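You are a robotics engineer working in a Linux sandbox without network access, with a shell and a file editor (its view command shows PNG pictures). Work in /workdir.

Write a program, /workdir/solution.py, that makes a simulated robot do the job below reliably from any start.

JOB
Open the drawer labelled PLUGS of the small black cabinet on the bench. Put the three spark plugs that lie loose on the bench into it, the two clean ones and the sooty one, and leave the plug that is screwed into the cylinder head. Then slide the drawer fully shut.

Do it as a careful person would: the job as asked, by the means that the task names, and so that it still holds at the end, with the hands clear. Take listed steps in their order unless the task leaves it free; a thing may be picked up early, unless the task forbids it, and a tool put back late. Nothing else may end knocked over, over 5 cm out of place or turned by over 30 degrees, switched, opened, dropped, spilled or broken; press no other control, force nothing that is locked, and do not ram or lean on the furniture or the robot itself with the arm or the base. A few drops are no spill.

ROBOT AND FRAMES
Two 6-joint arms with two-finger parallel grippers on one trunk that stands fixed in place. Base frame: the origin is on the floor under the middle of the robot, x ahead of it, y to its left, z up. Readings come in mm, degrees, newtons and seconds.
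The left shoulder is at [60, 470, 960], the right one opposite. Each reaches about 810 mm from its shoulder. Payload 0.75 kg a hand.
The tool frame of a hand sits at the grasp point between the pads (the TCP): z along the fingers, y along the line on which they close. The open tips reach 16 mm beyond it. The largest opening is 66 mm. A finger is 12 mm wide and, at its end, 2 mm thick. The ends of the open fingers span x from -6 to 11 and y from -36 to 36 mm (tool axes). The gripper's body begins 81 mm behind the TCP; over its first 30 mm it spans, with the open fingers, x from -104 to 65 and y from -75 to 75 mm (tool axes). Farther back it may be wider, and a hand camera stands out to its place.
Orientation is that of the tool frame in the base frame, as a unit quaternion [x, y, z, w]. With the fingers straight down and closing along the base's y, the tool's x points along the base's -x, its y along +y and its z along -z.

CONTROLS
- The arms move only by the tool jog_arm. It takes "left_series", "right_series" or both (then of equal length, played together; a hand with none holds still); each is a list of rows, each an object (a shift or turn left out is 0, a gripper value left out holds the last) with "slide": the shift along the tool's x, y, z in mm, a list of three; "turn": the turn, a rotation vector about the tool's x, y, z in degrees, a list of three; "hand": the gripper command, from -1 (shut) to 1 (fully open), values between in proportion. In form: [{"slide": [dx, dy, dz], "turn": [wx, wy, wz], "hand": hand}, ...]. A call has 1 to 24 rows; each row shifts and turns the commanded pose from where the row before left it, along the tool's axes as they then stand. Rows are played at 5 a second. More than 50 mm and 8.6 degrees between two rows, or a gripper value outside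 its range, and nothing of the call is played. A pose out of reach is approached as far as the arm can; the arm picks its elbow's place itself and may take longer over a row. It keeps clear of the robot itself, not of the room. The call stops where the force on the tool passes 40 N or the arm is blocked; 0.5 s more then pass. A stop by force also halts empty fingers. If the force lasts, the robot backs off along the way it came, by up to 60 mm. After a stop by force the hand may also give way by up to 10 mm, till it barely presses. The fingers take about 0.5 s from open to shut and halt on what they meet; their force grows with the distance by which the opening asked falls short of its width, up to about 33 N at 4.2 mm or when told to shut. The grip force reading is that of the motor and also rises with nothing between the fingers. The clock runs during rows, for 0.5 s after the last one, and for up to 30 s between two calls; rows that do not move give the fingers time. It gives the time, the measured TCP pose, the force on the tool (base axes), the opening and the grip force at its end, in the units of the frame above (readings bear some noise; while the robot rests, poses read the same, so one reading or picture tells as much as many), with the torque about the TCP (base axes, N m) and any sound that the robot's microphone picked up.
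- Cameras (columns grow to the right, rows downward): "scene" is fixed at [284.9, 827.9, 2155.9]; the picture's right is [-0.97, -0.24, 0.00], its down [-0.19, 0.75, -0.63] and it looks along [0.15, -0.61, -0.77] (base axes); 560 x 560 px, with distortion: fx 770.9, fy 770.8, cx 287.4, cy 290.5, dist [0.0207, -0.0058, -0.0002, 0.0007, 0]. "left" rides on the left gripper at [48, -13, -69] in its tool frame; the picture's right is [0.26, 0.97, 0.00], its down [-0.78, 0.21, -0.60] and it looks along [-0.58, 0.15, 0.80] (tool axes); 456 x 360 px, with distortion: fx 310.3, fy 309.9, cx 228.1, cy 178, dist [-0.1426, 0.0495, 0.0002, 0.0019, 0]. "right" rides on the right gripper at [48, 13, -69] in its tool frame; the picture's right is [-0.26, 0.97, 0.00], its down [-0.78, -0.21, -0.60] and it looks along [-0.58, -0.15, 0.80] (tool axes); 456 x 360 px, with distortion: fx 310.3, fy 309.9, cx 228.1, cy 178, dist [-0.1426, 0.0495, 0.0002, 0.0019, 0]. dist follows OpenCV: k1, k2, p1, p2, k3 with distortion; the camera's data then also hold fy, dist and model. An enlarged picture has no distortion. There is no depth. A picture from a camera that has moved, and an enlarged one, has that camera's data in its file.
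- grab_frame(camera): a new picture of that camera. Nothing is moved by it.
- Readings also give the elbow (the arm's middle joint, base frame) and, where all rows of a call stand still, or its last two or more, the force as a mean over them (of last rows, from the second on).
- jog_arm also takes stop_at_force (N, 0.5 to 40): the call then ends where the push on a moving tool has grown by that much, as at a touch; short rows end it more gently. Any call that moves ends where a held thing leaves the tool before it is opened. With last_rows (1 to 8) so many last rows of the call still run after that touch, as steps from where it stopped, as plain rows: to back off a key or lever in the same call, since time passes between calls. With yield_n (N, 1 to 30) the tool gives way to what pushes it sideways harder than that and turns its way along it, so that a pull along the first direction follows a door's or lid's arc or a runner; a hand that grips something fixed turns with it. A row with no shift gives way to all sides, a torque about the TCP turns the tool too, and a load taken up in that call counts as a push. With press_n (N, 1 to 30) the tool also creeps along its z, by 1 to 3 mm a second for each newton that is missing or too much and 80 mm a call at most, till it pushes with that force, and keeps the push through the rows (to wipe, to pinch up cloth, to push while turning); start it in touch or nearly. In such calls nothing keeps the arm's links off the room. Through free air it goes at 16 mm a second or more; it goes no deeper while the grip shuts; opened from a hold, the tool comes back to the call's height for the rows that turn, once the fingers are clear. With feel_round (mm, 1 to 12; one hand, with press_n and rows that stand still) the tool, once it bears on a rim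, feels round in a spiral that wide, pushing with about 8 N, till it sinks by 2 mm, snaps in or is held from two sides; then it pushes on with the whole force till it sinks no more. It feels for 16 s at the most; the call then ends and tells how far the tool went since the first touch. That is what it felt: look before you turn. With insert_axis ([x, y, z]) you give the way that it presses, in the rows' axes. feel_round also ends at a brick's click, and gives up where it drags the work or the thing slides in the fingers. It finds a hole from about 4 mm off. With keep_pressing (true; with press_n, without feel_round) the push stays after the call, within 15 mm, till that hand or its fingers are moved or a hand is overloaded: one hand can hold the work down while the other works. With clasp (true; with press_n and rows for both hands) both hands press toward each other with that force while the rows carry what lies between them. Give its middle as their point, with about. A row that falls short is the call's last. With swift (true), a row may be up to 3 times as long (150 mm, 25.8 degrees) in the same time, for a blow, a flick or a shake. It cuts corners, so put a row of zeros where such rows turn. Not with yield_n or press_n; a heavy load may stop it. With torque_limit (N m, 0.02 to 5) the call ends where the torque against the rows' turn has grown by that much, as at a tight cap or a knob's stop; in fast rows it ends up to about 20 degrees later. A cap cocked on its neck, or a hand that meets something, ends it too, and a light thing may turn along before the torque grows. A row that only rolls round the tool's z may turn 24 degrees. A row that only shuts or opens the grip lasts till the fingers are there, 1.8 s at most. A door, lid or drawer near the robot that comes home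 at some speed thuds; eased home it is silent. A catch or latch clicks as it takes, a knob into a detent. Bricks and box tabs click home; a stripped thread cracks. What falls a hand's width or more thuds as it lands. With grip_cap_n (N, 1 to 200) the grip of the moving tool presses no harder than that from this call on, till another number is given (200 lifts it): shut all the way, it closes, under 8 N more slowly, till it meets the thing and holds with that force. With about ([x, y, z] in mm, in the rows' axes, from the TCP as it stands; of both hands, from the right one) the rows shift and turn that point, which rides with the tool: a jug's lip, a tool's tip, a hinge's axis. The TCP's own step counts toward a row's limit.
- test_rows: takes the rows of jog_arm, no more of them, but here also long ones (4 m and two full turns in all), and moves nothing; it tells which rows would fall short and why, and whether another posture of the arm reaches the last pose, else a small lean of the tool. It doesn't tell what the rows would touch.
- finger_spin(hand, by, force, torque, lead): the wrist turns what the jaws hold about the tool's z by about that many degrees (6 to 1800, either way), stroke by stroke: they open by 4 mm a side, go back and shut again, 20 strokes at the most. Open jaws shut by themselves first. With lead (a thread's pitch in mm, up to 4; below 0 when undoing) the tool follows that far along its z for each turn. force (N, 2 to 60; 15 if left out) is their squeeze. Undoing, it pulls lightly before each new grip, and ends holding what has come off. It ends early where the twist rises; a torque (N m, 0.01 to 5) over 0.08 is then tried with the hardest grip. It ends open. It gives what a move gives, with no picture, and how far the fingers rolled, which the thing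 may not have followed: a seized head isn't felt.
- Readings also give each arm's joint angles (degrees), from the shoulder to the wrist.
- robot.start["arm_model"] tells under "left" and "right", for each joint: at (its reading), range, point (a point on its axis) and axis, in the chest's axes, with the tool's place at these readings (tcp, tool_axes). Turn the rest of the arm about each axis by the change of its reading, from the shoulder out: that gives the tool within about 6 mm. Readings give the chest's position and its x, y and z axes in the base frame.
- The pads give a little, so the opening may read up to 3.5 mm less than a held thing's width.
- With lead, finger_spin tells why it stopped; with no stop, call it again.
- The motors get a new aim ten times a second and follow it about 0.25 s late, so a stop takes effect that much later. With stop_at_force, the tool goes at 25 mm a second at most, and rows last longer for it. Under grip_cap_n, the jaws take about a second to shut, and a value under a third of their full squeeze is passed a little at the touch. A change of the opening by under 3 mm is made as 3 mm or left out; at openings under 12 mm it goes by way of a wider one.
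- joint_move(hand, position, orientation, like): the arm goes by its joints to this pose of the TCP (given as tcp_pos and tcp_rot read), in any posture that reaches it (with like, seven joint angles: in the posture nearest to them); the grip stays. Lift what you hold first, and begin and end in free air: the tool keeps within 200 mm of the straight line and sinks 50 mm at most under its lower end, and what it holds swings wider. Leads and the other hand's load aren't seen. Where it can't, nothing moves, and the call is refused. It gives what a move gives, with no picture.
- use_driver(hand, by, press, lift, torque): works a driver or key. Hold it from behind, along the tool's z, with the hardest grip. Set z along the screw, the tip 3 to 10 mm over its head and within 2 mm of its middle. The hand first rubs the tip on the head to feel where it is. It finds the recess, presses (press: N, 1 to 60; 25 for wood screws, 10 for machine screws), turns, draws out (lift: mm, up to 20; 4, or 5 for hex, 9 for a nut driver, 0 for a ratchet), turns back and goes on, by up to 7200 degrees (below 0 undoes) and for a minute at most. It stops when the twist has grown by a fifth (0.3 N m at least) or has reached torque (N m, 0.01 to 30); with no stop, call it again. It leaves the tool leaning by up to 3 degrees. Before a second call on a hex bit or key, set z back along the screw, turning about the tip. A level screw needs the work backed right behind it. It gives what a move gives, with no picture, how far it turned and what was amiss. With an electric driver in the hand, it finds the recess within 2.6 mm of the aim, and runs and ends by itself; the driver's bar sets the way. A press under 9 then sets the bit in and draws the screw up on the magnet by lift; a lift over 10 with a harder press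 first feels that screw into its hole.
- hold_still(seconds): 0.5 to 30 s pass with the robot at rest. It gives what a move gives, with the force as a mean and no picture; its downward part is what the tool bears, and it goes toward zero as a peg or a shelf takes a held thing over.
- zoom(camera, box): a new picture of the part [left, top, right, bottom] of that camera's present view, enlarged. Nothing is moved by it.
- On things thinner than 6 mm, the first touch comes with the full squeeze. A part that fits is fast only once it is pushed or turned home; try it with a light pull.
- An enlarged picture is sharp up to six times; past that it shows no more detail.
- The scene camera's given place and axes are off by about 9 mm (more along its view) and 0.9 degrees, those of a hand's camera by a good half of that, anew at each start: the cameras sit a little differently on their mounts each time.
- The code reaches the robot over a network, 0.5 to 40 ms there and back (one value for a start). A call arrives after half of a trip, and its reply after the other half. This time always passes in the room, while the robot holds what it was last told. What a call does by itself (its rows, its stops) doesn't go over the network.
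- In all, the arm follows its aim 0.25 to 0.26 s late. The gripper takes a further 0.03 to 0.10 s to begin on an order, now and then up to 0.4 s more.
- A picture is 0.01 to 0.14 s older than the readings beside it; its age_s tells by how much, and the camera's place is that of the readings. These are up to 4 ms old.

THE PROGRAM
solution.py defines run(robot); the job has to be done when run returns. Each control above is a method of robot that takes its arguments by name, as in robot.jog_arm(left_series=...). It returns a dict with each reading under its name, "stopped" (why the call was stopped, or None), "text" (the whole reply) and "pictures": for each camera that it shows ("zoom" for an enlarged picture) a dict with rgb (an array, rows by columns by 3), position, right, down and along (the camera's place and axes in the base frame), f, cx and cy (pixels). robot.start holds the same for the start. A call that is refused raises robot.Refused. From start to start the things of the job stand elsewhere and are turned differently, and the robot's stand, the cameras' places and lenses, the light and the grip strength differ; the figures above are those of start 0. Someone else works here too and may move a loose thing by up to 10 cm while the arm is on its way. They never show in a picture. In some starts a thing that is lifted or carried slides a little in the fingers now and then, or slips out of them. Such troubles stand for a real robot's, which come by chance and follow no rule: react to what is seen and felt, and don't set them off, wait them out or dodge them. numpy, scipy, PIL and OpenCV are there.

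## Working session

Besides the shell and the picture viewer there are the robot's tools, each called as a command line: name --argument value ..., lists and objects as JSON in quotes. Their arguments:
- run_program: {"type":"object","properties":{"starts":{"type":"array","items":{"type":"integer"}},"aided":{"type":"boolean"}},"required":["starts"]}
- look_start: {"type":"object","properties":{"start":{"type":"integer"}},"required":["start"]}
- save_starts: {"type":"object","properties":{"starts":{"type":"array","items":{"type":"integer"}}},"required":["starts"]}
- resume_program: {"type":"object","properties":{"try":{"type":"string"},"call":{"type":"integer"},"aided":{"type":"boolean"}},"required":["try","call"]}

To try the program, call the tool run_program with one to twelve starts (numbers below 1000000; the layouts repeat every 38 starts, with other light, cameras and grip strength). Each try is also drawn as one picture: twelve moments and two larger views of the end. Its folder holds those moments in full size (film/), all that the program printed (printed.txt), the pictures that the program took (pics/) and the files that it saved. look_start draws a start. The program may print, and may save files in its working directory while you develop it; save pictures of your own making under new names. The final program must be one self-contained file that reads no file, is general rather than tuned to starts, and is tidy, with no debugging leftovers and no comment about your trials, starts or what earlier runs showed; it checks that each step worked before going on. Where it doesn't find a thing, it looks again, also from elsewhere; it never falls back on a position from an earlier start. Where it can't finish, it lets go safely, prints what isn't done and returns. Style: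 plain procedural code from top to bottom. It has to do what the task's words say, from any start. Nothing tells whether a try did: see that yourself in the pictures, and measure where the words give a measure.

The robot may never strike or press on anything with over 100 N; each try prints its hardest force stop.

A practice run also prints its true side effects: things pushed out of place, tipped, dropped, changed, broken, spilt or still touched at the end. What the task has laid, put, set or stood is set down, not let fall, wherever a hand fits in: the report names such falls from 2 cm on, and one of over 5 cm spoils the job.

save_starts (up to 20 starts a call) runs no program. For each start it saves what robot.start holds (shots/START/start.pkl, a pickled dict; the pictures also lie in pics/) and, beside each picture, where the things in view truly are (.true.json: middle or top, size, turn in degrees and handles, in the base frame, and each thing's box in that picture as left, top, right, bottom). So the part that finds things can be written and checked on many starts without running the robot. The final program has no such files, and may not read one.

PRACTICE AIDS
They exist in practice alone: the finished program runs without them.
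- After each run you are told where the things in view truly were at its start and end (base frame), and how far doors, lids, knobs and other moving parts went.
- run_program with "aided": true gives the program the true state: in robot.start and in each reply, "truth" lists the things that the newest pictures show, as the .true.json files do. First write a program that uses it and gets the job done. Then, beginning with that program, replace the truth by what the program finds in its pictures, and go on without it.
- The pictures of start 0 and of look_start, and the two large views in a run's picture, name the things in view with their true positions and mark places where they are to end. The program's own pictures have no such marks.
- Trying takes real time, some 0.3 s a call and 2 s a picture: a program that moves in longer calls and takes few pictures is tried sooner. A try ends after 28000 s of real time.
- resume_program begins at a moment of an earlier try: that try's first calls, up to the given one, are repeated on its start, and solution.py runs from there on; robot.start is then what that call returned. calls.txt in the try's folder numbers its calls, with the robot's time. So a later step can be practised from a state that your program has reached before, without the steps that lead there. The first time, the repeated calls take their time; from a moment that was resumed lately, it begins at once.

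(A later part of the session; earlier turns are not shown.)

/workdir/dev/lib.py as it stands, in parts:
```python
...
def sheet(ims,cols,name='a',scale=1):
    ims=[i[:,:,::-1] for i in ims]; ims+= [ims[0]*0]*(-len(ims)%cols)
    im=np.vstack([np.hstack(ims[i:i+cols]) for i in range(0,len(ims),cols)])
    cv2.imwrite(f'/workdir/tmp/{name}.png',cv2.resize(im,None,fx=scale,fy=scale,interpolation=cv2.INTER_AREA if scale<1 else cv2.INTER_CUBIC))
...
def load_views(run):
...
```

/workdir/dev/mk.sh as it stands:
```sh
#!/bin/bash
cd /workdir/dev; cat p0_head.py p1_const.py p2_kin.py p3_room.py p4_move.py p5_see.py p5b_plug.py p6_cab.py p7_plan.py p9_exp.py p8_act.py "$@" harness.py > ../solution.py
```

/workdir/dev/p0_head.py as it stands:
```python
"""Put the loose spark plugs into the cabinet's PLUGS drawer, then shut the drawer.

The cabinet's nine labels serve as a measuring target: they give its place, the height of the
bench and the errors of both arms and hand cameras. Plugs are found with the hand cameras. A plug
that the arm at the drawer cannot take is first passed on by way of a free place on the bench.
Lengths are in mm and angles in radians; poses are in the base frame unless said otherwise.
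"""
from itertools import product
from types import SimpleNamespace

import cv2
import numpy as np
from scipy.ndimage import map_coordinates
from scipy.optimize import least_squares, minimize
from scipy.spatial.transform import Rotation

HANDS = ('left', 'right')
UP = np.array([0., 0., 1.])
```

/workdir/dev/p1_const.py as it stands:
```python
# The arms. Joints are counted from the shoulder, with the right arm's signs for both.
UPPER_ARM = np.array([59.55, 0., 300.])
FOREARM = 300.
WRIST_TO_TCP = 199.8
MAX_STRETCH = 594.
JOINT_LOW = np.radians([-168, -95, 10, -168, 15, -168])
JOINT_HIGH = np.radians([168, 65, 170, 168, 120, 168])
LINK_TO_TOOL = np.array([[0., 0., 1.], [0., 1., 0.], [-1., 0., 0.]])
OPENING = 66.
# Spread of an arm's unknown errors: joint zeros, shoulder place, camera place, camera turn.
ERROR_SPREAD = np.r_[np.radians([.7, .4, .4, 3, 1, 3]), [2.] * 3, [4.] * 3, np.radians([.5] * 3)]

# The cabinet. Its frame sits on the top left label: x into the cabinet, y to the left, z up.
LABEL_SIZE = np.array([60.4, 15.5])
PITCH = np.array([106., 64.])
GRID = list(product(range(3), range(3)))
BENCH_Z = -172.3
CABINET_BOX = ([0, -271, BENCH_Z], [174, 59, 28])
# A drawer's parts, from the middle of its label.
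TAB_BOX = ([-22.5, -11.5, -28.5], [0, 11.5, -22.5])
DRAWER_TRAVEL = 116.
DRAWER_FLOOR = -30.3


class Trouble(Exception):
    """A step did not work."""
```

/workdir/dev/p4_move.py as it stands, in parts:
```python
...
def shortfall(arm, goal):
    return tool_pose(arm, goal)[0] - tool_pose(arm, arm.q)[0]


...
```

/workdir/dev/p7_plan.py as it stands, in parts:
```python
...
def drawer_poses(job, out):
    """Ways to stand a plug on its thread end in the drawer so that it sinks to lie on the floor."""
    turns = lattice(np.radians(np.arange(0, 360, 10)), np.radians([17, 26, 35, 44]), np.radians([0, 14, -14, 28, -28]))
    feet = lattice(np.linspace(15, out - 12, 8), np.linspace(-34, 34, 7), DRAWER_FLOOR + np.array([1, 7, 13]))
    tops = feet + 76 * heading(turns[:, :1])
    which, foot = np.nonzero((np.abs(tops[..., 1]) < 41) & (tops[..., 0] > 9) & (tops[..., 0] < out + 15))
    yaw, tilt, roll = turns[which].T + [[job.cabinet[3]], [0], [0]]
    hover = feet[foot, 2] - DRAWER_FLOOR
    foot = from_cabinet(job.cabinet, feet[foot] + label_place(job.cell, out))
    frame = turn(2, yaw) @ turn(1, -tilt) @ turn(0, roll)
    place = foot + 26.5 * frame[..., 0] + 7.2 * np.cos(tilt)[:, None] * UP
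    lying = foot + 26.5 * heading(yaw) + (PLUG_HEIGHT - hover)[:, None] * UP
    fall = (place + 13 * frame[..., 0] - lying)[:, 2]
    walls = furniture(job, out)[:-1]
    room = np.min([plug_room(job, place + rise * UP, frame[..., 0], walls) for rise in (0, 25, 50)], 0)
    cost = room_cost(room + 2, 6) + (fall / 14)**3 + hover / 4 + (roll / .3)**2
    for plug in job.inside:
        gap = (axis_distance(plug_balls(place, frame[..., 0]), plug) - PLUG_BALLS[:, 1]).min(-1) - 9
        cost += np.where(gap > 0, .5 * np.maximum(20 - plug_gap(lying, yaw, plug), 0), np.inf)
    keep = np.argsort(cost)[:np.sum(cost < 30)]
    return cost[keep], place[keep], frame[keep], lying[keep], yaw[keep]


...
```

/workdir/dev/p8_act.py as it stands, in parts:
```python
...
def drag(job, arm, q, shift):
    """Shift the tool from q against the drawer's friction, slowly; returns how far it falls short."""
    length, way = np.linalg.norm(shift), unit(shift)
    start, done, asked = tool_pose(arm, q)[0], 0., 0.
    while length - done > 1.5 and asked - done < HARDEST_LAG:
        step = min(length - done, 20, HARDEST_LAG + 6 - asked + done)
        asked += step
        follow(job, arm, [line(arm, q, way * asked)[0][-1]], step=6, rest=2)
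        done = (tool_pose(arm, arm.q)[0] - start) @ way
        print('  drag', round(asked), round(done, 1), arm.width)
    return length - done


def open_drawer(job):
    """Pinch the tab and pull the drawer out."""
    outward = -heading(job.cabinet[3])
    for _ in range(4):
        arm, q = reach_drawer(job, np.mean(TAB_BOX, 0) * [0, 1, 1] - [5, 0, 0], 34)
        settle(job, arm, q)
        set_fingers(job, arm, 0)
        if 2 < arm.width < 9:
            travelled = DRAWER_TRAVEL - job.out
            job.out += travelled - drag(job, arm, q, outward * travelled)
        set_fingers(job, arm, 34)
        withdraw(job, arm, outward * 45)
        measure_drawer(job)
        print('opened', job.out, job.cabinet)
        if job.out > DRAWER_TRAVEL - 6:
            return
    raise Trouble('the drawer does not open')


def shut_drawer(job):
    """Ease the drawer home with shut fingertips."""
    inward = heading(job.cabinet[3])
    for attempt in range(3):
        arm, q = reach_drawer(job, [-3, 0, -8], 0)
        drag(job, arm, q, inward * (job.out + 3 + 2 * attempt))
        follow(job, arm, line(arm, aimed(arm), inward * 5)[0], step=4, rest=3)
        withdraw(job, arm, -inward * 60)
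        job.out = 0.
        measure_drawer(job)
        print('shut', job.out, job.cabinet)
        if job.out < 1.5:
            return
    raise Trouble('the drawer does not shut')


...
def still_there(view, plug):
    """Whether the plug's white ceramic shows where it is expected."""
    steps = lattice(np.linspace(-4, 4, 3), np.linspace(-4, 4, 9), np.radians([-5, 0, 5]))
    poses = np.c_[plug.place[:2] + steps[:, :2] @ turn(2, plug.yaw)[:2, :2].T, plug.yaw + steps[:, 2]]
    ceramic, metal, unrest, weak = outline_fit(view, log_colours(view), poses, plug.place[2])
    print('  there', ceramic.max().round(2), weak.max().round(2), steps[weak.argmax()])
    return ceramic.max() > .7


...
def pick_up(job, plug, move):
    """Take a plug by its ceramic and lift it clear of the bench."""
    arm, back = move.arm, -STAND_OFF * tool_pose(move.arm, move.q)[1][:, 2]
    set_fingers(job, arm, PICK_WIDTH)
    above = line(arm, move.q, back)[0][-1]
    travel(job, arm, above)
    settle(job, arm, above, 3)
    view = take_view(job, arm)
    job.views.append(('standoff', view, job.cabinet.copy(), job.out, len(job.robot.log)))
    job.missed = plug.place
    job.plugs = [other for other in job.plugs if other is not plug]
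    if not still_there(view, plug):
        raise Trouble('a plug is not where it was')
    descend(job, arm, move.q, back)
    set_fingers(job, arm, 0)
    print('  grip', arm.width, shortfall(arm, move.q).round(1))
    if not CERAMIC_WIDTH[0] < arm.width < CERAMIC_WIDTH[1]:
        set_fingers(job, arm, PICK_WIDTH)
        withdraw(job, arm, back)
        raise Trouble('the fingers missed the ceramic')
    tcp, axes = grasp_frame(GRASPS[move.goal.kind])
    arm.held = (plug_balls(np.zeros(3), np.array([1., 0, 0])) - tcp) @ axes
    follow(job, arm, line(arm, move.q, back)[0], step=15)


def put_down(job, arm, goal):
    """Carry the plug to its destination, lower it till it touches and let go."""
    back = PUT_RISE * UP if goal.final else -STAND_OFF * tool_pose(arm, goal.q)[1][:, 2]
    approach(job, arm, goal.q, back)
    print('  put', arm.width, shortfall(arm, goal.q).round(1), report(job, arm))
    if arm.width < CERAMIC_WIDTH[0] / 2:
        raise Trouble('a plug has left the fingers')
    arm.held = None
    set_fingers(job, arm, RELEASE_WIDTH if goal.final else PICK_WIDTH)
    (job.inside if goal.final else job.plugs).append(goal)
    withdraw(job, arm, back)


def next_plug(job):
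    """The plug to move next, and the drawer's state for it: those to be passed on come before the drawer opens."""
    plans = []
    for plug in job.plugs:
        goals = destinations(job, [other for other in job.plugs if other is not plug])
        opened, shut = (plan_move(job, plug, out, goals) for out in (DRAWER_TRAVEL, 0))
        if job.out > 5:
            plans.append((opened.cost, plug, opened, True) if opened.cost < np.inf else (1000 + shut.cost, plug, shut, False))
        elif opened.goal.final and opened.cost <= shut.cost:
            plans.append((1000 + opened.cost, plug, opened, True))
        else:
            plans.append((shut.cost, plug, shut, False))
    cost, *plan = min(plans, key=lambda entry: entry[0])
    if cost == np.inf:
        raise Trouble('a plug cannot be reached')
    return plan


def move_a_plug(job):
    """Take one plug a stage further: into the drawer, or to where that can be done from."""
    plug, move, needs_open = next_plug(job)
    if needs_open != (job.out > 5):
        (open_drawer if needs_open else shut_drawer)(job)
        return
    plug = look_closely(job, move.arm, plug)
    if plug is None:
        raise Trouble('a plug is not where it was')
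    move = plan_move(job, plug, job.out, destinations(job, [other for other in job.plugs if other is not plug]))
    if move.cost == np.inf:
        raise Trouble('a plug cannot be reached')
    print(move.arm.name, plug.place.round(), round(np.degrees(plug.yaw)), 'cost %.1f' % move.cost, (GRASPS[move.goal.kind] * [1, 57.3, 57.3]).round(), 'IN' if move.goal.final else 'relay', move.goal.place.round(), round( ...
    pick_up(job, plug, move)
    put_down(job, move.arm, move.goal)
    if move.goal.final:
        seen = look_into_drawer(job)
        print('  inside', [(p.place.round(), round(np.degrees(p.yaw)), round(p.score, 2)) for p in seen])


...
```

run_program --starts '[1]' --aided true

```text
start 1: the program ran to its end; ended at 460 s after 192 calls; force stops 0; side effects: none; picture: runs/013_start1/film.png
truly, at the start (base frame, mm): plugs drawer middle [645.0, 116.0, 1073.0], slid to 0.0 (shut 0.0, open 121.0); spark plug middle [470.0, -165.0, 930.0], turned 121.0 degrees; sooty spark plug middle [539.0, 380.0, 930.0], turned -132.0 degrees; spark plug middle [654.0, 328.0, 930.0], turned 47.0 degrees
truly, at the end (base frame, mm): plugs drawer middle [648.0, 117.0, 1073.0], slid to -0.0 (shut 0.0, open 121.0); spark plug middle [653.0, 122.0, 1091.0], turned -31.0 degrees
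truly, parts that move: plugs drawer slides from 0 (shut) to 121 (open) mm: 0 at the start, 0 to 117 on the way, -0 at the end; nuts drawer slides from 0 (shut) to 121 (open) mm: -0 at the start, -0 to -0 on the way, 0 at the end; needles drawer slides from 0 (shut) to 121 (open) mm: 0 at the start, 0 to 0 on the way, 0 at the end; fuses drawer slides from 0 (shut) to 121 (open) mm: 0 at the start, 0 to 0 on the way, 0 at the end; gaskets drawer slides from 0 (shut) to 121 (open) mm: 0 at the start, 0 to 0 on the way, 0 at the end; clips drawer slides from 0 (shut) to 121 (open) mm: 0 at the start, 0 to 0 on the way, 0 at the end; floats drawer slides from 0 (shut) to 121 (open) mm: 0 at the start, 0 to 0 on the way, 0 at the end; springs drawer slides from 0 (shut) to 121 (open) mm: 0 at the start, 0 to 0 on the way, 0 at the end
[ 579.61  114.84 1093.58   -0.  ]
right [ 480. -178.  931.] 119 cost 26.2 [ 21. -45.   0.] relay [473.  -5. 931.] 0
  there 0.17 -0.05 [-4. -4.  0.]
TROUBLE a plug is not where it was 54
right [ 506. -242.  931.] 119 cost 25.0 [ 21. -34. 180.] relay [473.  -5. 931.] 0
  there 0.95 0.91 [-4.   -4.    0.09]
  grip 11.5 [-1.  -0.5 -2.4]
  put 11.3 [ 0.7 -1.1 -1.7] (array([-6.,  1., -2.]), 930.0)
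  drag 20 18.8 5.3
  drag 40 38.6 5.3
  drag 60 58.0 5.3
  drag 80 78.0 5.3
  drag 100 96.7 5.3
  drag 119 116.7 5.3
opened 116.60000000000011 [ 578.39  115.67 1093.58   -0.  ]
left [550. 389. 931.] 231 cost 5.0 [ 31. -11.   0.] IN [ 514.  118. 1073.] 340
  there 0.97 0.94 [-4.    4.   -0.09]
  grip 10.6 [-0.2  1.7 -0.1]
  put 10.6 [0.2 0.6 0.7] (array([-6.,  2., -2.]), 1090.0)
  inside [(array([ 524.,  120., 1073.]), 338, np.float32(1.51))]
left [649. 320. 931.] 42 cost 16.6 [ 21. -23. 180.] IN [ 527.   95. 1073.] 340
  there 0.99 0.98 [-4.   -4.    0.09]
  grip 10.8 [-1.2 -0.2 -0.8]
  put 10.8 [-0.8  1.2 -1.9] (array([-4.,  1., -3.]), 1093.0)
  inside [(array([ 526.,  123., 1073.]), 336, np.float32(1.46)), (array([ 527.,   98., 1073.]), 349, np.float32(1.38))]
left [469.  -7. 931.] 3 cost 25.5 [ 31. -34. 180.] IN [ 525.  125. 1073.] 330
  there 0.97 0.95 [0. 0. 0.]
  grip 10.8 [-0.5 -1.3 -0.5]
  put 10.6 [-0.8  0.6 -2.5] (array([-2.,  2., -2.]), 1095.0)
  inside [(array([ 533.,  125., 1073.]), 332, np.float32(1.4)), (array([ 527.,   98., 1073.]), 350, np.float32(1.38))]
  drag 20 16.7 0.0
  drag 40 36.1 0.0
  drag 60 56.2 0.0
  drag 80 77.6 0.0
  drag 100 97.8 0.0
  drag 120 117.7 0.0
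  drag 122 119.3 0.0
shut 3.552713678800501e-15 [ 582.63  115.74 1093.58   -0.01]
```

```bash
cd /workdir/dev; python - <<'E'
from lib import *
job,vs=load_views('013_start1')
print([v.tag for v in vs])
sheet([v.rgb for v in vs if v.tag in('drawer','standoff')],4,'a',.9)
for v in vs:
    if v.tag=='drawer': print([(t['centre'],t['yaw'],t['tilt']) for t in v.truth])
E
```

```text
['bench', 'bench', 'bench', 'standoff', 'bench', 'bench', 'standoff', 'bench', 'standoff', 'drawer', 'bench', 'standoff', 'drawer', 'bench', 'standoff', 'drawer']
[([479.0, -3.0, 930.0], 0.0, 0), ([536.0, 116.0, 1072.0], -24.0, 60), ([654.0, 328.0, 930.0], 47.0, 0)]
[([479.0, -3.0, 930.0], 0.0, 0), ([537.0, 118.0, 1072.0], -25.0, 60), ([539.0, 96.0, 1072.0], -10.0, 0)]
[([532.0, 123.0, 1091.0], -31.0, 0), ([536.0, 118.0, 1072.0], -25.0, 60), ([539.0, 96.0, 1072.0], -10.0, 0)]
```

View /workdir/tmp/a.png

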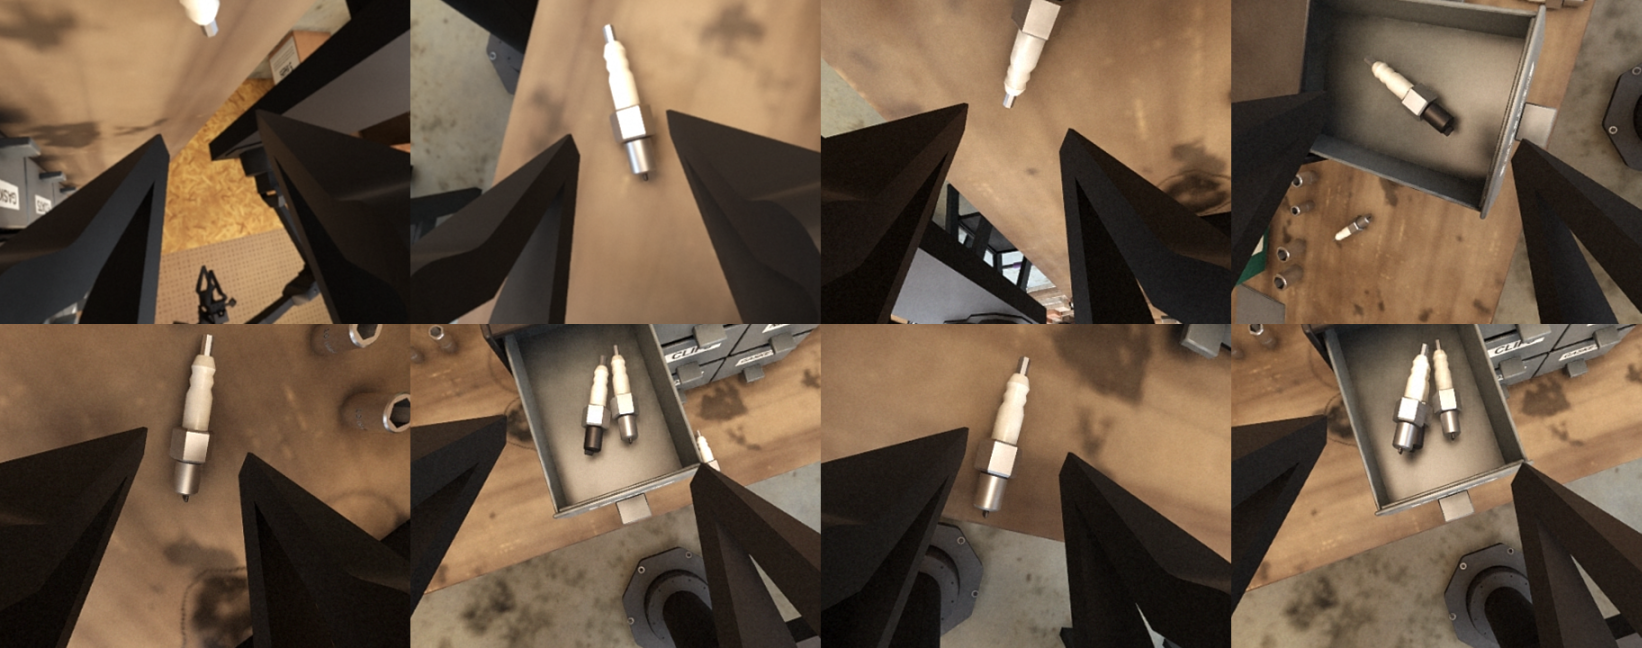

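```bash
cd /workdir/dev; python - <<'E'
s=open('p8_act.py').read()
s=s.replace("        print('  drag', round(asked), round(done, 1), arm.width)\n    return","    print('  drag', round(asked), round(done, 1), arm.width)\n    return")
s=s.replace("inward * 5)[0], step=4","inward * 4)[0], step=4")
s=s.replace("    print('  there', ceramic.max().round(2), weak.max().round(2), steps[weak.argmax()])\n","    if ceramic.max() < .9: print('  there', ceramic.max().round(2), weak.max().round(2))\n")
s=s.replace("plans.append((opened.cost, plug, opened, True) if","plans.append((-opened.cost, plug, opened, True) if")
s=s.replace("    print('  grip', arm.width, shortfall(arm, move.q).round(1))\n","    print('  grip', arm.width, shortfall(arm, move.q).round(), end='')\n")
s=s.replace("shortfall(arm, goal.q).round(1), report","shortfall(arm, goal.q).round(), *report")
s=s.replace("print('  inside', [(p.place.round(), round(np.degrees(p.yaw)), round(p.score, 2)) for p in seen])","""print('  inside', ['%.2f' % p.score for p in seen])
        hidden = sorted(job.inside, key=lambda plug: -min([np.linalg.norm(plug.place - new.place) for new in seen], default=0))
        job.inside = seen + hidden[:max(len(job.inside) - len(seen), 0)]""")
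s=s.replace("print('opened', job.out, job.cabinet)","print('opened %.1f' % job.out, job.cabinet)").replace("print('shut', job.out, job.cabinet)","print('shut %.1f' % job.out, job.cabinet)")
open('p8_act.py','w').write(s)
s=open('p7_plan.py').read()
s=s.replace("np.where(gap > 0, .5 *","np.where(gap > 0, .7 *").replace("np.sum(cost < 30)","np.sum(cost < 36)")
open('p7_plan.py','w').write(s)
E
./mk.sh
```

```text
(no output)
```

run_program --starts '[0,2,3,4,5,35]' --aided true

```text
start 0: the program ran to its end; ended at 590 s after 238 calls; force stops 0; side effects: none; picture: runs/014_start0/film.png
truly, at the start (base frame, mm): plugs drawer middle [645.0, 116.0, 1073.0], slid to 0.0 (shut 0.0, open 121.0); spark plug middle [533.0, -145.0, 930.0], turned 71.0 degrees; sooty spark plug middle [641.0, 248.0, 930.0], turned -90.0 degrees; spark plug middle [492.0, 224.0, 930.0], turned 136.0 degrees
truly, at the end (base frame, mm): plugs drawer middle [647.0, 116.0, 1073.0], slid to 0.0 (shut 0.0, open 121.0); sooty spark plug middle [670.0, 120.0, 1072.0], turned -4.0 degrees
truly, parts that move: plugs drawer slides from 0 (shut) to 121 (open) mm: 0 at the start, 0 to 113.8 on the way, 0 at the end; nuts drawer slides from 0 (shut) to 121 (open) mm: 0 at the start, 0 to 0 on the way, 0 at the end; needles drawer slides from 0 (shut) to 121 (open) mm: 0 at the start, 0 to 0 on the way, 0 at the end; fuses drawer slides from 0 (shut) to 121 (open) mm: 0 at the start, 0 to 0 on the way, 0 at the end; gaskets drawer slides from 0 (shut) to 121 (open) mm: 0 at the start, 0 to 0 on the way, 0 at the end; clips drawer slides from 0 (shut) to 121 (open) mm: 0 at the start, 0 to 0 on the way, 0 at the end; floats drawer slides from 0 (shut) to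 121 (open) mm: 0 at the start, 0 to 0 on the way, 0 at the end; springs drawer slides from 0 (shut) to 121 (open) mm: 0 at the start, 0 to 0 on the way, 0 at the end
[ 574.12  116.44 1092.13    0.  ]
right [ 528. -156.  929.] 72 cost 28.7 [ 21. -45.   0.] relay [468.  -4. 929.] 0
  there 0.19 -0.05
TROUBLE a plug is not where it was 58
right [464. -78. 929.] 69 cost 24.1 [ 21. -34. 180.] relay [468.  -4. 929.] 0
  grip 15.6 [-1.  0.  0.]TROUBLE the fingers missed the ceramic 75
right [464. -78. 929.] 71 cost 24.4 [ 21. -34.   0.] relay [468.  -4. 929.] 0
  grip 11.3 [ 0.  0. -3.]  put 11.0 [-0. -1. -3.] [ 1.  0. -2.] 930.0
TROUBLE a plug is not where it was 102
  drag 120 115.2 5.3
opened 113.6 [ 572.63  116.28 1092.13    0.01]
left [639. 262. 929.] 271 cost 15.4 [ 31. -11. 180.] IN [ 525.  111. 1071.] 350
  grip 10.8 [2. 0. 3.]  put 10.6 [-1.  1.  2.] [ 3.  0. -1.] 1088.0
  inside []
left [467.  -3. 929.] 0 cost 19.0 [ 31. -34. 180.] IN [ 513.  100. 1071.] 350
  grip 10.6 [-1.  2. -2.]TROUBLE the left arm stopped in row 8 (left hand): the held thing left the tool; the commanded pose is now the measured one 162
left [461.  -3. 929.] -1 cost 18.6 [ 31. -34. 180.] IN [ 513.  100. 1071.] 350
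  grip 10.6 [-2. -0. -5.]  put 10.3 [ 0.  1. -4.] [ 2. -1. -6.] 1092.0
  inside ['1.35']
left [498. 214. 929.] 133 cost 9.2 [31.  0.  0.] IN [ 512.  134. 1071.] 350
  grip 10.6 [-1.  1. -0.]  put 10.6 [ 0. -1. -1.] [3. 1. 0.] 1097.0
  inside ['1.52', '1.38']
  drag 119 116.8 0.0
shut 0.2 [ 575.98  116.42 1092.13   -0.  ]

start 2: the program ran to its end; ended at 1064 s after 445 calls; force stops 2, the hardest at 40 N; side effects: spark plug on the floor; picture: runs/014_start2/film.png
truly, at the start (base frame, mm): plugs drawer middle [645.0, -84.0, 1073.0], slid to 0.0 (shut 0.0, open 121.0); spark plug middle [463.0, -251.0, 930.0], turned -3.0 degrees; sooty spark plug middle [494.0, 256.0, 930.0], turned 107.0 degrees; spark plug middle [591.0, 30.0, 930.0], turned -36.0 degrees; nuts drawer middle [645.0, -296.0, 1073.0], slid to 0.0 (shut 0.0, open 121.0); needles drawer middle [645.0, -295.0, 1009.0], slid to 0.0 (shut 0.0, open 121.0); gaskets drawer middle [645.0, -295.0, 945.0], slid to 0.0 (shut 0.0, open 121.0); screwdriver middle [690.0, 426.0, 931.0], turned -90.0 degrees
truly, at the end (base frame, mm): plugs drawer middle [648.0, -82.0, 1073.0], slid to 0.0 (shut 0.0, open 121.0); sooty spark plug middle [643.0, -56.0, 1072.0], turned 20.0 degrees; spark plug middle [398.0, -618.0, 10.0], turned 100.0 degrees; nuts drawer middle [646.0, -294.0, 1073.0], slid to 0.0 (shut 0.0, open 121.0); needles drawer middle [646.0, -294.0, 1009.0], slid to 0.0 (shut 0.0, open 121.0); gaskets drawer middle [646.0, -294.0, 945.0], slid to 0.0 (shut 0.0, open 121.0); screwdriver middle [690.0, 426.0, 931.0], turned -90.0 degrees; fuses drawer middle [647.0, -188.0, 1073.0], slid to 0.0 (shut 0.0, open 121.0)
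truly, parts that move: plugs drawer slides from 0 (shut) to 121 (open) mm: 0 at the start, 0 to 116.1 on the way, 0 at the end; nuts drawer slides from 0 (shut) to 121 (open) mm: 0 at the start, 0 to 0 on the way, 0 at the end; needles drawer slides from 0 (shut) to 121 (open) mm: 0 at the start, 0 to 0 on the way, 0 at the end; gaskets drawer slides from 0 (shut) to 121 (open) mm: 0 at the start, 0 to 0 on the way, 0 at the end; fuses drawer slides from 0 (shut) to 121 (open) mm: 0 at the start, 0 to 0 on the way, 0 at the end; clips drawer slides from 0 (shut) to 121 (open) mm: 0 at the start, 0 to 0 on the way, 0 at the end; springs drawer slides from 0 (shut) to 121 (open) mm: 0 at the start, 0 to 0 on the way, 0 at the end; floats drawer slides from 0 (shut) to 121 (open) mm: 0 at the start, 0 to 0 on the way, 0 at the end
8 [ 21.  45. 180.] relay [ 480. -496.  930.] 112
  grip 10.9 [-0. -1.  0.]TROUBLE the right arm stopped in row 5 (right hand): the force on the tool passed its limit at 40 N (the readings are from after the stop); the commanded pose is now the measured one 109
TROUBLE the right arm stopped in row 6 (right hand): the held thing left the tool; the commanded pose is now the measured one 111
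left [467.  36. 930.] -4 cost 108.7 [ 31. -23.   0.] relay [490. 162. 930.] 225
  grip 10.6 [-1.  0. -1.]  put 10.6 [ 0.  0. -4.] [ 4.  6. -4.] 930.0
left [497.  70. 930.] 113 cost 35.3 [21. 34.  0.] relay [491.  -5. 930.] 180
  grip 11.6 [-2.  1. -0.]  put 11.2 [ 0.  1. -2.] [-0.  1. -1.] 932.0
right [489.  -7. 930.] 179 cost 20.5 [31. 23.  0.] relay [ 465. -485.  930.] 0
  grip 10.6 [-0. -0. -5.]TROUBLE the right arm stopped in row 9 (right hand): the held thing left the tool; the commanded pose is now the measured one 180
right [485.  -8. 930.] 40 cost 20.6 [ 21. -34.   0.] relay [ 465. -485.  930.] 0
  grip 11.6 [-1.  0. -0.]  put 11.2 [-0. -0. -1.] [ 2.  2. -2.] 930.0
left [497. 169. 930.] 225 cost 34.8 [ 21. -34. 180.] relay [470.  35. 930.] 0
  grip 11.2 [-1. -0. -4.]  put 10.9 [-1.  2. -6.] [ 1.  1. -6.] 930.0
  drag 117 115.7 5.3
opened 116.7 [ 574.8   -86.29 1093.25   -0.01]
right [469.  30. 930.] 1 cost 18.6 [ 31. -34. 180.] IN [ 512.  -70. 1072.] 9
  grip 10.6 [-1. -0. -1.]TROUBLE the right arm stopped in row 5 (right hand): the force on the tool passed its limit at 40 N (the readings are from after the stop); the commanded pose is now the measured one 258
right [ 449. -253.  930.] 358 cost 7.6 [ 31. -23. 180.] IN [ 524.  -77. 1072.] 19
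  grip 10.6 [-1. -1. -5.]TROUBLE the right arm stopped in row 7 (right hand): the held thing left the tool; the commanded pose is now the measured one 303
right [ 437. -260.  930.] 11 cost 7.6 [ 31. -23. 180.] IN [ 524.  -77. 1072.] 19
  grip 10.9 [-2.  1. -3.]TROUBLE the right arm stopped in row 7 (right hand): the held thing left the tool; the commanded pose is now the measured one 351
right [ 427. -261.  930.] 7 cost 7.5 [ 31. -11.   0.] IN [ 511.  -88. 1072.] 19
  grip 10.9 [-2.  1.  0.]  put 10.9 [ 0. -1. -2.] [ 1.  0. -1.] 1093.0
  inside ['1.42']
right [ 465. -486.  930.] 1 cost 7.2 [ 31. -11.   0.] IN [ 509.  -84. 1072.] 29
  grip 10.9 [-1. -0.  0.]  put 10.9 [ 1.  1. -1.] [ 2.  1. -1.] 1092.0
  inside ['1.43', '1.39']
TROUBLE a plug is not where it was 405
  drag 122 119.6 0.0
shut 0.2 [ 577.74  -84.22 1093.25   -0.02]

start 3: the program ran to its end; ended at 633 s after 288 calls; force stops 1, the hardest at 40 N; side effects: plug sooty on the floor; picture: runs/014_start3/film.png
truly, at the start (base frame, mm): plugs drawer middle [645.0, -34.0, 1073.0], slid to 0.0 (shut 0.0, open 121.0); spark plug middle [508.0, -288.0, 930.0], turned -96.0 degrees; sooty spark plug middle [490.0, 78.0, 930.0], turned -48.0 degrees; spark plug middle [509.0, 163.0, 930.0], turned -172.0 degrees; nuts drawer middle [645.0, -246.0, 1073.0], slid to 0.0 (shut 0.0, open 121.0); needles drawer middle [645.0, -245.0, 1009.0], slid to 0.0 (shut 0.0, open 121.0); additive bottle cap middle [740.0, -480.0, 1129.0], turned -90.0 degrees
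truly, at the end (base frame, mm): plugs drawer middle [689.0, -24.0, 1073.0], slid to 10.0 (shut 0.0, open 121.0); sooty spark plug middle [153.0, 266.0, 10.0], turned -165.0 degrees; fuses drawer middle [680.0, -130.0, 1073.0], slid to 0.0 (shut 0.0, open 121.0); nuts drawer middle [661.0, -234.0, 1073.0], slid to 0.0 (shut 0.0, open 121.0); clips drawer middle [680.0, -130.0, 1009.0], slid to 0.0 (shut 0.0, open 121.0); needles drawer middle [661.0, -234.0, 1009.0], slid to 0.0 (shut 0.0, open 121.0); black parts cabinet middle [700.0, -134.0, 1020.0], turned -100.0 degrees; springs drawer middle [699.0, -25.0, 1009.0], slid to 0.0 (shut 0.0, open 121.0); floats drawer middle [680.0, -130.0, 945.0], slid to 0.0 (shut 0.0, open 121.0); gaskets drawer middle [661.0, -234.0, 945.0], slid to 0.0 (shut 0.0, open 121.0); jets drawer middle [699.0, -25.0, 945.0], slid to 0.0 (shut 0.0, open 121.0)
truly, parts that move: plugs drawer slides from 0 (shut) to 121 (open) mm: 0 at the start, 0 to 113.4 on the way, 10 at the end; nuts drawer slides from 0 (shut) to 121 (open) mm: 0 at the start, 0 to 0 on the way, 0 at the end; needles drawer slides from 0 (shut) to 121 (open) mm: 0 at the start, 0 to 0 on the way, 0 at the end; fuses drawer slides from 0 (shut) to 121 (open) mm: 0 at the start, 0 to 0 on the way, 0 at the end; clips drawer slides from 0 (shut) to 121 (open) mm: 0 at the start, 0 to 0 on the way, 0 at the end; springs drawer slides from 0 (shut) to 121 (open) mm: 0 at the start, 0 to 0 on the way, 0 at the end; floats drawer slides from 0 (shut) to 121 (open) mm: 0 at the start, 0 to 0 on the way, 0 at the end; gaskets drawer slides from 0 (shut) to 121 (open) mm: 0 at the start, 0 to 0 on the way, 0 at the end
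[ 575.6   -32.73 1092.      0.  ]
  drag 123 115.4 5.5
opened 107.3 [ 569.73  -35.56 1092.      0.03]
  drag 13 8.8 5.5
opened 113.2 [ 566.62  -36.58 1092.      0.04]
left [519. 168. 929.] 193 cost 25.7 [ 31. -23.   0.] IN [ 526.  -29. 1071.] 292
  grip 10.5 [-1. -3.  1.]  put 10.5 [ 1.  1. -2.] [-1.  2. -3.] 1100.0
  inside ['1.44']
left [480.  88. 929.] 313 cost 26.2 [ 31. -23.   0.] IN [ 534.  -24. 1071.] 312
  grip 10.5 [-2.  1. -2.]TROUBLE the left arm stopped in row 2 (left hand): the force on the tool passed its limit at 40 N (the readings are from after the stop); the commanded pose is now the measured one 120
right [ 508. -275.  929.] 266 cost 23.1 [21.  0.  0.] IN [ 506.  -16. 1071.] 2
  grip 11.3 [-1. -0. -2.]  put 11.3 [-1.  0. -2.] [ 3.  3. -4.] 1094.0
  inside ['1.47', '1.40']
right [ 407. -281.  929.] 81 cost 24.6 [ 31. -11.   0.] IN [ 508.  -57. 1071.] 12
  there 0.14 -0.1
TROUBLE a plug is not where it was 156
right [ 405. -282.  929.] 81 cost 24.6 [ 31. -11.   0.] IN [ 508.  -57. 1071.] 12
  there 0.14 -0.25
TROUBLE a plug is not where it was 167
right [ 420. -460.  929.] 89 cost 24.6 [ 31. -11.   0.] IN [ 508.  -57. 1071.] 12
  there 0.31 -0.02
TROUBLE a plug is not where it was 173
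TROUBLE a plug is not where it was 181
right [ 404. -270.  929.] 86 cost 24.6 [ 31. -11.   0.] IN [ 508.  -57. 1071.] 12
  there 0.16 -0.1
TROUBLE a plug is not where it was 191
right [ 406. -339.  929.] 82 cost 24.6 [ 31. -11.   0.] IN [ 508.  -57. 1071.] 12
  there 0.19 -0.17
TROUBLE a plug is not where it was 200
right [ 408. -460.  929.] 276 cost 24.6 [ 31. -11.   0.] IN [ 508.  -57. 1071.] 12
  there 0.43 -0.05
TROUBLE a plug is not where it was 209
right [ 406. -308.  929.] 85 cost 24.6 [ 31. -11.   0.] IN [ 508.  -57. 1071.] 12
  there 0.16 -0.1
TROUBLE a plug is not where it was 217
right [ 417. -484.  929.] 86 cost 24.6 [ 31. -11.   0.] IN [ 508.  -57. 1071.] 12
  there 0.21 -0.29
TROUBLE a plug is not where it was 223
  drag 125 116.2 0.0
shut 22.4 [ 593.39  -26.73 1092.     -0.05]
  drag 33 25.9 0.0
shut 14.1 [ 613.11  -18.94 1092.     -0.11]
  drag 27 20.5 0.0
shut 9.9 [ 630.81  -12.45 1092.     -0.17]
Traceback (most recent call last):
  File "solution.py", line 1319, in run
    _run(p)
    ~~~~^^^
  File "solution.py", line 1298, in run
    shut_drawer(job)
    ~~~~~~~~~~~^^^^^
  File "solution.py", line 1094, in shut_drawer
    raise Trouble('the drawer does not shut')
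<run_path>.Trouble: the drawer does not shut

start 4: the program ran to its end; ended at 707 s after 321 calls; force stops 0; side effects: none; picture: runs/014_start4/film.png
truly, at the start (base frame, mm): plugs drawer middle [695.0, -84.0, 1073.0], slid to 0.0 (shut 0.0, open 121.0); spark plug middle [550.0, -328.0, 930.0], turned 118.0 degrees; sooty spark plug middle [639.0, 278.0, 930.0], turned 177.0 degrees; spark plug middle [527.0, 169.0, 930.0], turned -176.0 degrees; nuts drawer middle [695.0, -296.0, 1073.0], slid to 0.0 (shut 0.0, open 121.0)
truly, at the end (base frame, mm): plugs drawer middle [744.0, -72.0, 1073.0], slid to 15.1 (shut 0.0, open 121.0); sooty spark plug middle [745.0, -60.0, 1072.0], turned -2.0 degrees; spark plug middle [745.0, -88.0, 1072.0], turned -4.0 degrees; nuts drawer middle [715.0, -282.0, 1073.0], slid to 0.0 (shut 0.0, open 121.0); fuses drawer middle [737.0, -179.0, 1073.0], slid to 0.0 (shut 0.0, open 121.0); needles drawer middle [715.0, -282.0, 1009.0], slid to 0.0 (shut 0.0, open 121.0); clips drawer middle [737.0, -179.0, 1009.0], slid to 0.0 (shut 0.0, open 121.0); black parts cabinet middle [757.0, -183.0, 1020.0], turned -102.0 degrees; springs drawer middle [759.0, -75.0, 1009.0], slid to 0.0 (shut 0.0, open 121.0); gaskets drawer middle [715.0, -282.0, 945.0], slid to 0.0 (shut 0.0, open 121.0); floats drawer middle [737.0, -179.0, 945.0], slid to 0.0 (shut 0.0, open 121.0); jets drawer middle [759.0, -75.0, 945.0], slid to 0.0 (shut 0.0, open 121.0)
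truly, parts that move: plugs drawer slides from 0 (shut) to 121 (open) mm: 0 at the start, 0 to 109.8 on the way, 15.1 at the end; nuts drawer slides from 0 (shut) to 121 (open) mm: 0 at the start, 0 to 0 on the way, 0 at the end; fuses drawer slides from 0 (shut) to 121 (open) mm: 0 at the start, 0 to 0 on the way, 0 at the end; clips drawer slides from 0 (shut) to 121 (open) mm: 0 at the start, 0 to 0 on the way, 0 at the end; springs drawer slides from 0 (shut) to 121 (open) mm: 0 at the start, 0 to 0 on the way, 0 at the end; needles drawer slides from 0 (shut) to 121 (open) mm: 0 at the start, 0 to 0 on the way, 0 at the end; floats drawer slides from 0 (shut) to 121 (open) mm: 0 at the start, 0 to 0 on the way, 0 at the end; jets drawer slides from 0 (shut) to 121 (open) mm: 0 at the start, 0 to 0 on the way, 0 at the end
[ 631.81  -84.68 1091.18    0.  ]
left [545. 171. 928.] 190 cost 43.0 [31. 34.  0.] relay [547.  80. 928.] 203
  grip 10.8 [ 0. -0.  0.]  put 10.8 [-1. -0. -5.] [-5.  2.  2.] 935.0
left [559.  64. 928.] 166 cost 43.0 [31. 34.  0.] relay [547.  80. 928.] 203
  grip 10.8 [-0.  2. -2.]  put 10.8 [ 2.  3. -1.] [-7.  2.  0.] 930.0
right [543.  77. 928.] 197 cost 29.1 [ 31.  45. 180.] relay [ 545. -492.  928.] 135
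  grip 11.1 [-1. -2. -1.]  put 11.1 [-1. -1. -2.] [-6.  0. -0.] 930.0
left [655. 278. 928.] 181 cost 52.0 [31. 34.  0.] relay [547.  80. 928.] 203
  grip 10.8 [-2.  2. -4.]  put 10.8 [ 1.  0. -4.] [-5.  3. -2.] 930.0
right [547.  81. 928.] 200 cost 38.2 [ 31.  45. 180.] relay [ 547. -209.  928.] 158
  grip 10.8 [-1. -1. -1.]  put 10.8 [-1.  1. -2.] [-6.  2. -0.] 930.0
  drag 120 114.8 5.4
opened 108.5 [ 624.1   -87.89 1091.18    0.04]
  drag 10 6.9 5.4
opened 110.0 [ 619.67  -88.94 1091.18    0.04]
right [ 560. -341.  928.] 116 cost 19.1 [31.  0.  0.] IN [ 551.  -80. 1070.] 2
  grip 10.8 [ 1. -2. -3.]  put 10.8 [-1.  1. -3.] [-5.  5. -5.] 1093.0
  inside ['1.34']
right [ 548. -211.  928.] 156 cost 18.5 [ 31. -11.   0.] IN [ 562. -105. 1070.] 22
  grip 10.8 [-0.  1. -2.]  put 10.8 [-0.  1.  2.] [-4.  3.  1.] 1093.0
  inside ['1.36', '1.25']
right [ 544. -495.  928.] 132 cost 12.2 [ 31. -11.   0.] IN [ 563. -109. 1070.] 12
  grip 11.1 [-2.  0. -5.]  put 11.1 [-1.  1. -2.] [-1.  3. -1.] 1095.0
  inside ['1.57', '1.39', '1.25']
  drag 120 114.0 0.0
shut 26.8 [ 649.99  -78.78 1091.18   -0.05]
  drag 38 31.1 0.0
shut 17.7 [ 675.24  -69.67 1091.18   -0.14]
  drag 29 23.9 0.0
shut 15.0 [ 698.16  -62.18 1091.18   -0.21]
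Traceback (most recent call last):
  File "solution.py", line 1319, in run
    _run(p)
    ~~~~^^^
  File "solution.py", line 1298, in run
    shut_drawer(job)
    ~~~~~~~~~~~^^^^^
  File "solution.py", line 1094, in shut_drawer
    raise Trouble('the drawer does not shut')
<run_path>.Trouble: the drawer does not shut

start 5: the program ran to its end; ended at 518 s after 201 calls; force stops 0; side effects: none; picture: runs/014_start5/film.png
truly, at the start (base frame, mm): plugs drawer middle [645.0, -184.0, 1073.0], slid to 0.0 (shut 0.0, open 121.0); spark plug middle [528.0, -336.0, 930.0], turned -30.0 degrees; sooty spark plug middle [565.0, 80.0, 930.0], turned -37.0 degrees; spark plug middle [509.0, -109.0, 930.0], turned -135.0 degrees; nuts drawer middle [645.0, -396.0, 1073.0], slid to 0.0 (shut 0.0, open 121.0); needles drawer middle [645.0, -395.0, 1009.0], slid to 0.0 (shut 0.0, open 121.0); fuses drawer middle [645.0, -290.0, 1073.0], slid to 0.0 (shut 0.0, open 121.0); gaskets drawer middle [645.0, -395.0, 945.0], slid to 0.0 (shut 0.0, open 121.0); clips drawer middle [645.0, -289.0, 1009.0], slid to 0.0 (shut 0.0, open 121.0); black parts cabinet middle [665.0, -290.0, 1020.0], turned -90.0 degrees; floats drawer middle [645.0, -289.0, 945.0], slid to 0.0 (shut 0.0, open 121.0); washer middle [670.0, -279.0, 999.0], turned -87.0 degrees
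truly, at the end (base frame, mm): plugs drawer middle [646.0, -183.0, 1073.0], slid to 0.0 (shut 0.0, open 121.0); spark plug middle [647.0, -177.0, 1072.0], turned -2.0 degrees; sooty spark plug middle [626.0, -145.0, 1073.0], turned 173.0 degrees; nuts drawer middle [645.0, -395.0, 1073.0], slid to 0.0 (shut 0.0, open 121.0); needles drawer middle [645.0, -395.0, 1009.0], slid to 0.0 (shut 0.0, open 121.0); fuses drawer middle [646.0, -289.0, 1073.0], slid to 0.0 (shut 0.0, open 121.0); gaskets drawer middle [645.0, -395.0, 945.0], slid to 0.0 (shut 0.0, open 121.0); clips drawer middle [646.0, -289.0, 1009.0], slid to 0.0 (shut 0.0, open 121.0); black parts cabinet middle [666.0, -290.0, 1020.0], turned -90.0 degrees; floats drawer middle [646.0, -289.0, 945.0], slid to 0.0 (shut 0.0, open 121.0); washer middle [671.0, -279.0, 999.0], turned -87.0 degrees
truly, parts that move: plugs drawer slides from 0 (shut) to 121 (open) mm: 0 at the start, 0 to 117.2 on the way, 0 at the end; nuts drawer slides from 0 (shut) to 121 (open) mm: 0 at the start, 0 to 0 on the way, 0 at the end; needles drawer slides from 0 (shut) to 121 (open) mm: 0 at the start, 0 to 0 on the way, 0 at the end; fuses drawer slides from 0 (shut) to 121 (open) mm: 0 at the start, 0 to 0 on the way, 0 at the end; gaskets drawer slides from 0 (shut) to 121 (open) mm: 0 at the start, 0 to 0 on the way, 0 at the end; clips drawer slides from 0 (shut) to 121 (open) mm: 0 at the start, 0 to 0 on the way, 0 at the end; floats drawer slides from 0 (shut) to 121 (open) mm: 0 at the start, 0 to 0 on the way, 0 at the end; springs drawer slides from 0 (shut) to 121 (open) mm: 0 at the start, 0 to 0 on the way, 0 at the end
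[ 577.59 -182.58 1093.33    0.  ]
right [519. -99. 931.] 228 cost 17.0 [31. 23.  0.] relay [ 473. -587.  931.] 23
  grip 10.6 [-2. -0. -2.]  put 10.6 [-1. -2. -8.] [-4. -2. -6.] 932.0
left [558.  89. 931.] 321 cost 22.0 [ 21. -34.   0.] relay [487. 108. 931.] 248
  grip 11.5 [-0.  1. -1.]  put 11.2 [-0.  1. -1.] [-4.  2. -1.] 930.0
  drag 118 116.8 5.2
opened 117.4 [ 577.19 -182.76 1093.33    0.  ]
right [ 519. -331.  931.] 331 cost 13.3 [ 21. -23. 180.] IN [ 514. -183. 1073.] 0
  grip 11.0 [ 1. -0. -2.]  put 11.0 [-1.  1. -0.] [-1. -1. -3.] 1080.0
  inside ['1.40']
right [484. 109. 931.] 248 cost 16.8 [ 31.  45. 180.] IN [ 526. -153. 1073.] 190
  grip 10.6 [-0.  0. -0.]  put 10.6 [ 0.  1. -1.] [-2. -0. -2.] 1087.0
  inside ['1.42', '1.35']
right [ 473. -584.  931.] 21 cost 7.3 [ 31.   0. 180.] IN [ 527. -201. 1073.] 10
  grip 10.6 [-0.  2. -2.]  put 10.6 [-0. -1. -1.] [ 0. -1. -2.] 1096.0
  inside ['1.66', '1.56', '1.34']
  drag 120 119.1 0.0
shut 0.0 [ 578.85 -181.67 1093.33   -0.01]

start 35: the program ran to its end; ended at 541 s after 232 calls; force stops 0; side effects: none; picture: runs/014_start35/film.png
truly, at the start (base frame, mm): plugs drawer middle [695.0, -134.0, 1073.0], slid to 0.0 (shut 0.0, open 121.0); spark plug middle [562.0, -332.0, 930.0], turned -140.0 degrees; sooty spark plug middle [660.0, 122.0, 930.0], turned -30.0 degrees; spark plug middle [552.0, 13.0, 930.0], turned -68.0 degrees; nuts drawer middle [695.0, -346.0, 1073.0], slid to 0.0 (shut 0.0, open 121.0); needles drawer middle [695.0, -345.0, 1009.0], slid to 0.0 (shut 0.0, open 121.0)
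truly, at the end (base frame, mm): plugs drawer middle [697.0, -133.0, 1073.0], slid to 0.0 (shut 0.0, open 121.0); spark plug middle [694.0, -147.0, 1072.0], turned -4.0 degrees; sooty spark plug middle [672.0, -116.0, 1079.0], turned 16.0 degrees; spark plug middle [713.0, -123.0, 1072.0], turned -30.0 degrees; nuts drawer middle [696.0, -345.0, 1073.0], slid to 0.0 (shut 0.0, open 121.0); needles drawer middle [696.0, -345.0, 1009.0], slid to 0.0 (shut 0.0, open 121.0)
truly, parts that move: plugs drawer slides from 0 (shut) to 121 (open) mm: 0 at the start, 0 to 116.2 on the way, 0 at the end; nuts drawer slides from 0 (shut) to 121 (open) mm: 0 at the start, 0 to 0 on the way, 0 at the end; needles drawer slides from 0 (shut) to 121 (open) mm: 0 at the start, 0 to 0 on the way, 0 at the end; fuses drawer slides from 0 (shut) to 121 (open) mm: 0 at the start, 0 to 0 on the way, 0 at the end; springs drawer slides from 0 (shut) to 121 (open) mm: 0 at the start, 0 to 0 on the way, 0 at the end; clips drawer slides from 0 (shut) to 121 (open) mm: 0 at the start, 0 to 0 on the way, 0 at the end; jets drawer slides from 0 (shut) to 121 (open) mm: 0 at the start, 0 to 0 on the way, 0 at the end; floats drawer slides from 0 (shut) to 121 (open) mm: 0 at the start, 0 to 0 on the way, 0 at the end
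[ 627.42 -129.99 1097.07    0.  ]
left [545.  29. 934.] 296 cost 34.9 [ 21. -45.   0.] relay [521. -10. 934.] 0
  there 0.88 0.72
  grip 13.1 [-1.  1. -1.]  put 12.7 [ 0. -0. -2.] [-3. -3. -7.] 931.0
left [648. 132. 934.] 331 cost 61.2 [ 21. -45.   0.] relay [536. 120. 934.] 248
  grip 11.2 [-1. -1. -2.]TROUBLE the left arm stopped in row 6 (left hand): the held thing left the tool; the commanded pose is now the measured one 75
left [633. 159. 934.] 295 cost 61.2 [ 21. -45.   0.] relay [536. 120. 934.] 248
  grip 11.6 [-0.  1. -3.]  put 11.3 [-1. -1. -2.] [ 0. -1. -8.] 930.0
right [537. 120. 934.] 248 cost 40.7 [31. 45.  0.] relay [ 534. -541.  934.] 90
  grip 10.9 [-1. -1. -1.]  put 10.9 [-0. -2. -3.] [-5. -4. -7.] 930.0
  drag 119 115.5 5.4
opened 118.9 [ 627.57 -129.81 1097.07    0.01]
right [518. -13. 934.] 0 cost 14.6 [ 31. -34. 180.] IN [ 575. -121. 1076.] 21
  grip 10.6 [-0. -1.  1.]  put 10.6 [-1. -1. -3.] [ 1. -3. -8.] 1081.0
  inside ['1.46']
right [ 576. -321.  934.] 221 cost 15.9 [31.  0.  0.] IN [ 550. -147. 1076.] 351
  grip 10.7 [0. 0. 1.]  put 10.6 [ 1. -1. -2.] [-0. -3. -6.] 1096.0
  inside ['1.67', '1.54']
right [ 534. -541.  934.] 89 cost 22.2 [ 31. -11.   0.] IN [ 550. -115. 1076.] 11
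  grip 10.9 [-0.  0.  1.]  put 10.8 [ 0. -1. -1.] [-1. -3. -3.] 1094.0
  inside ['1.62', '1.40']
  drag 120 120.6 0.0
shut 0.2 [ 629.07 -128.2  1097.07   -0.  ]
```

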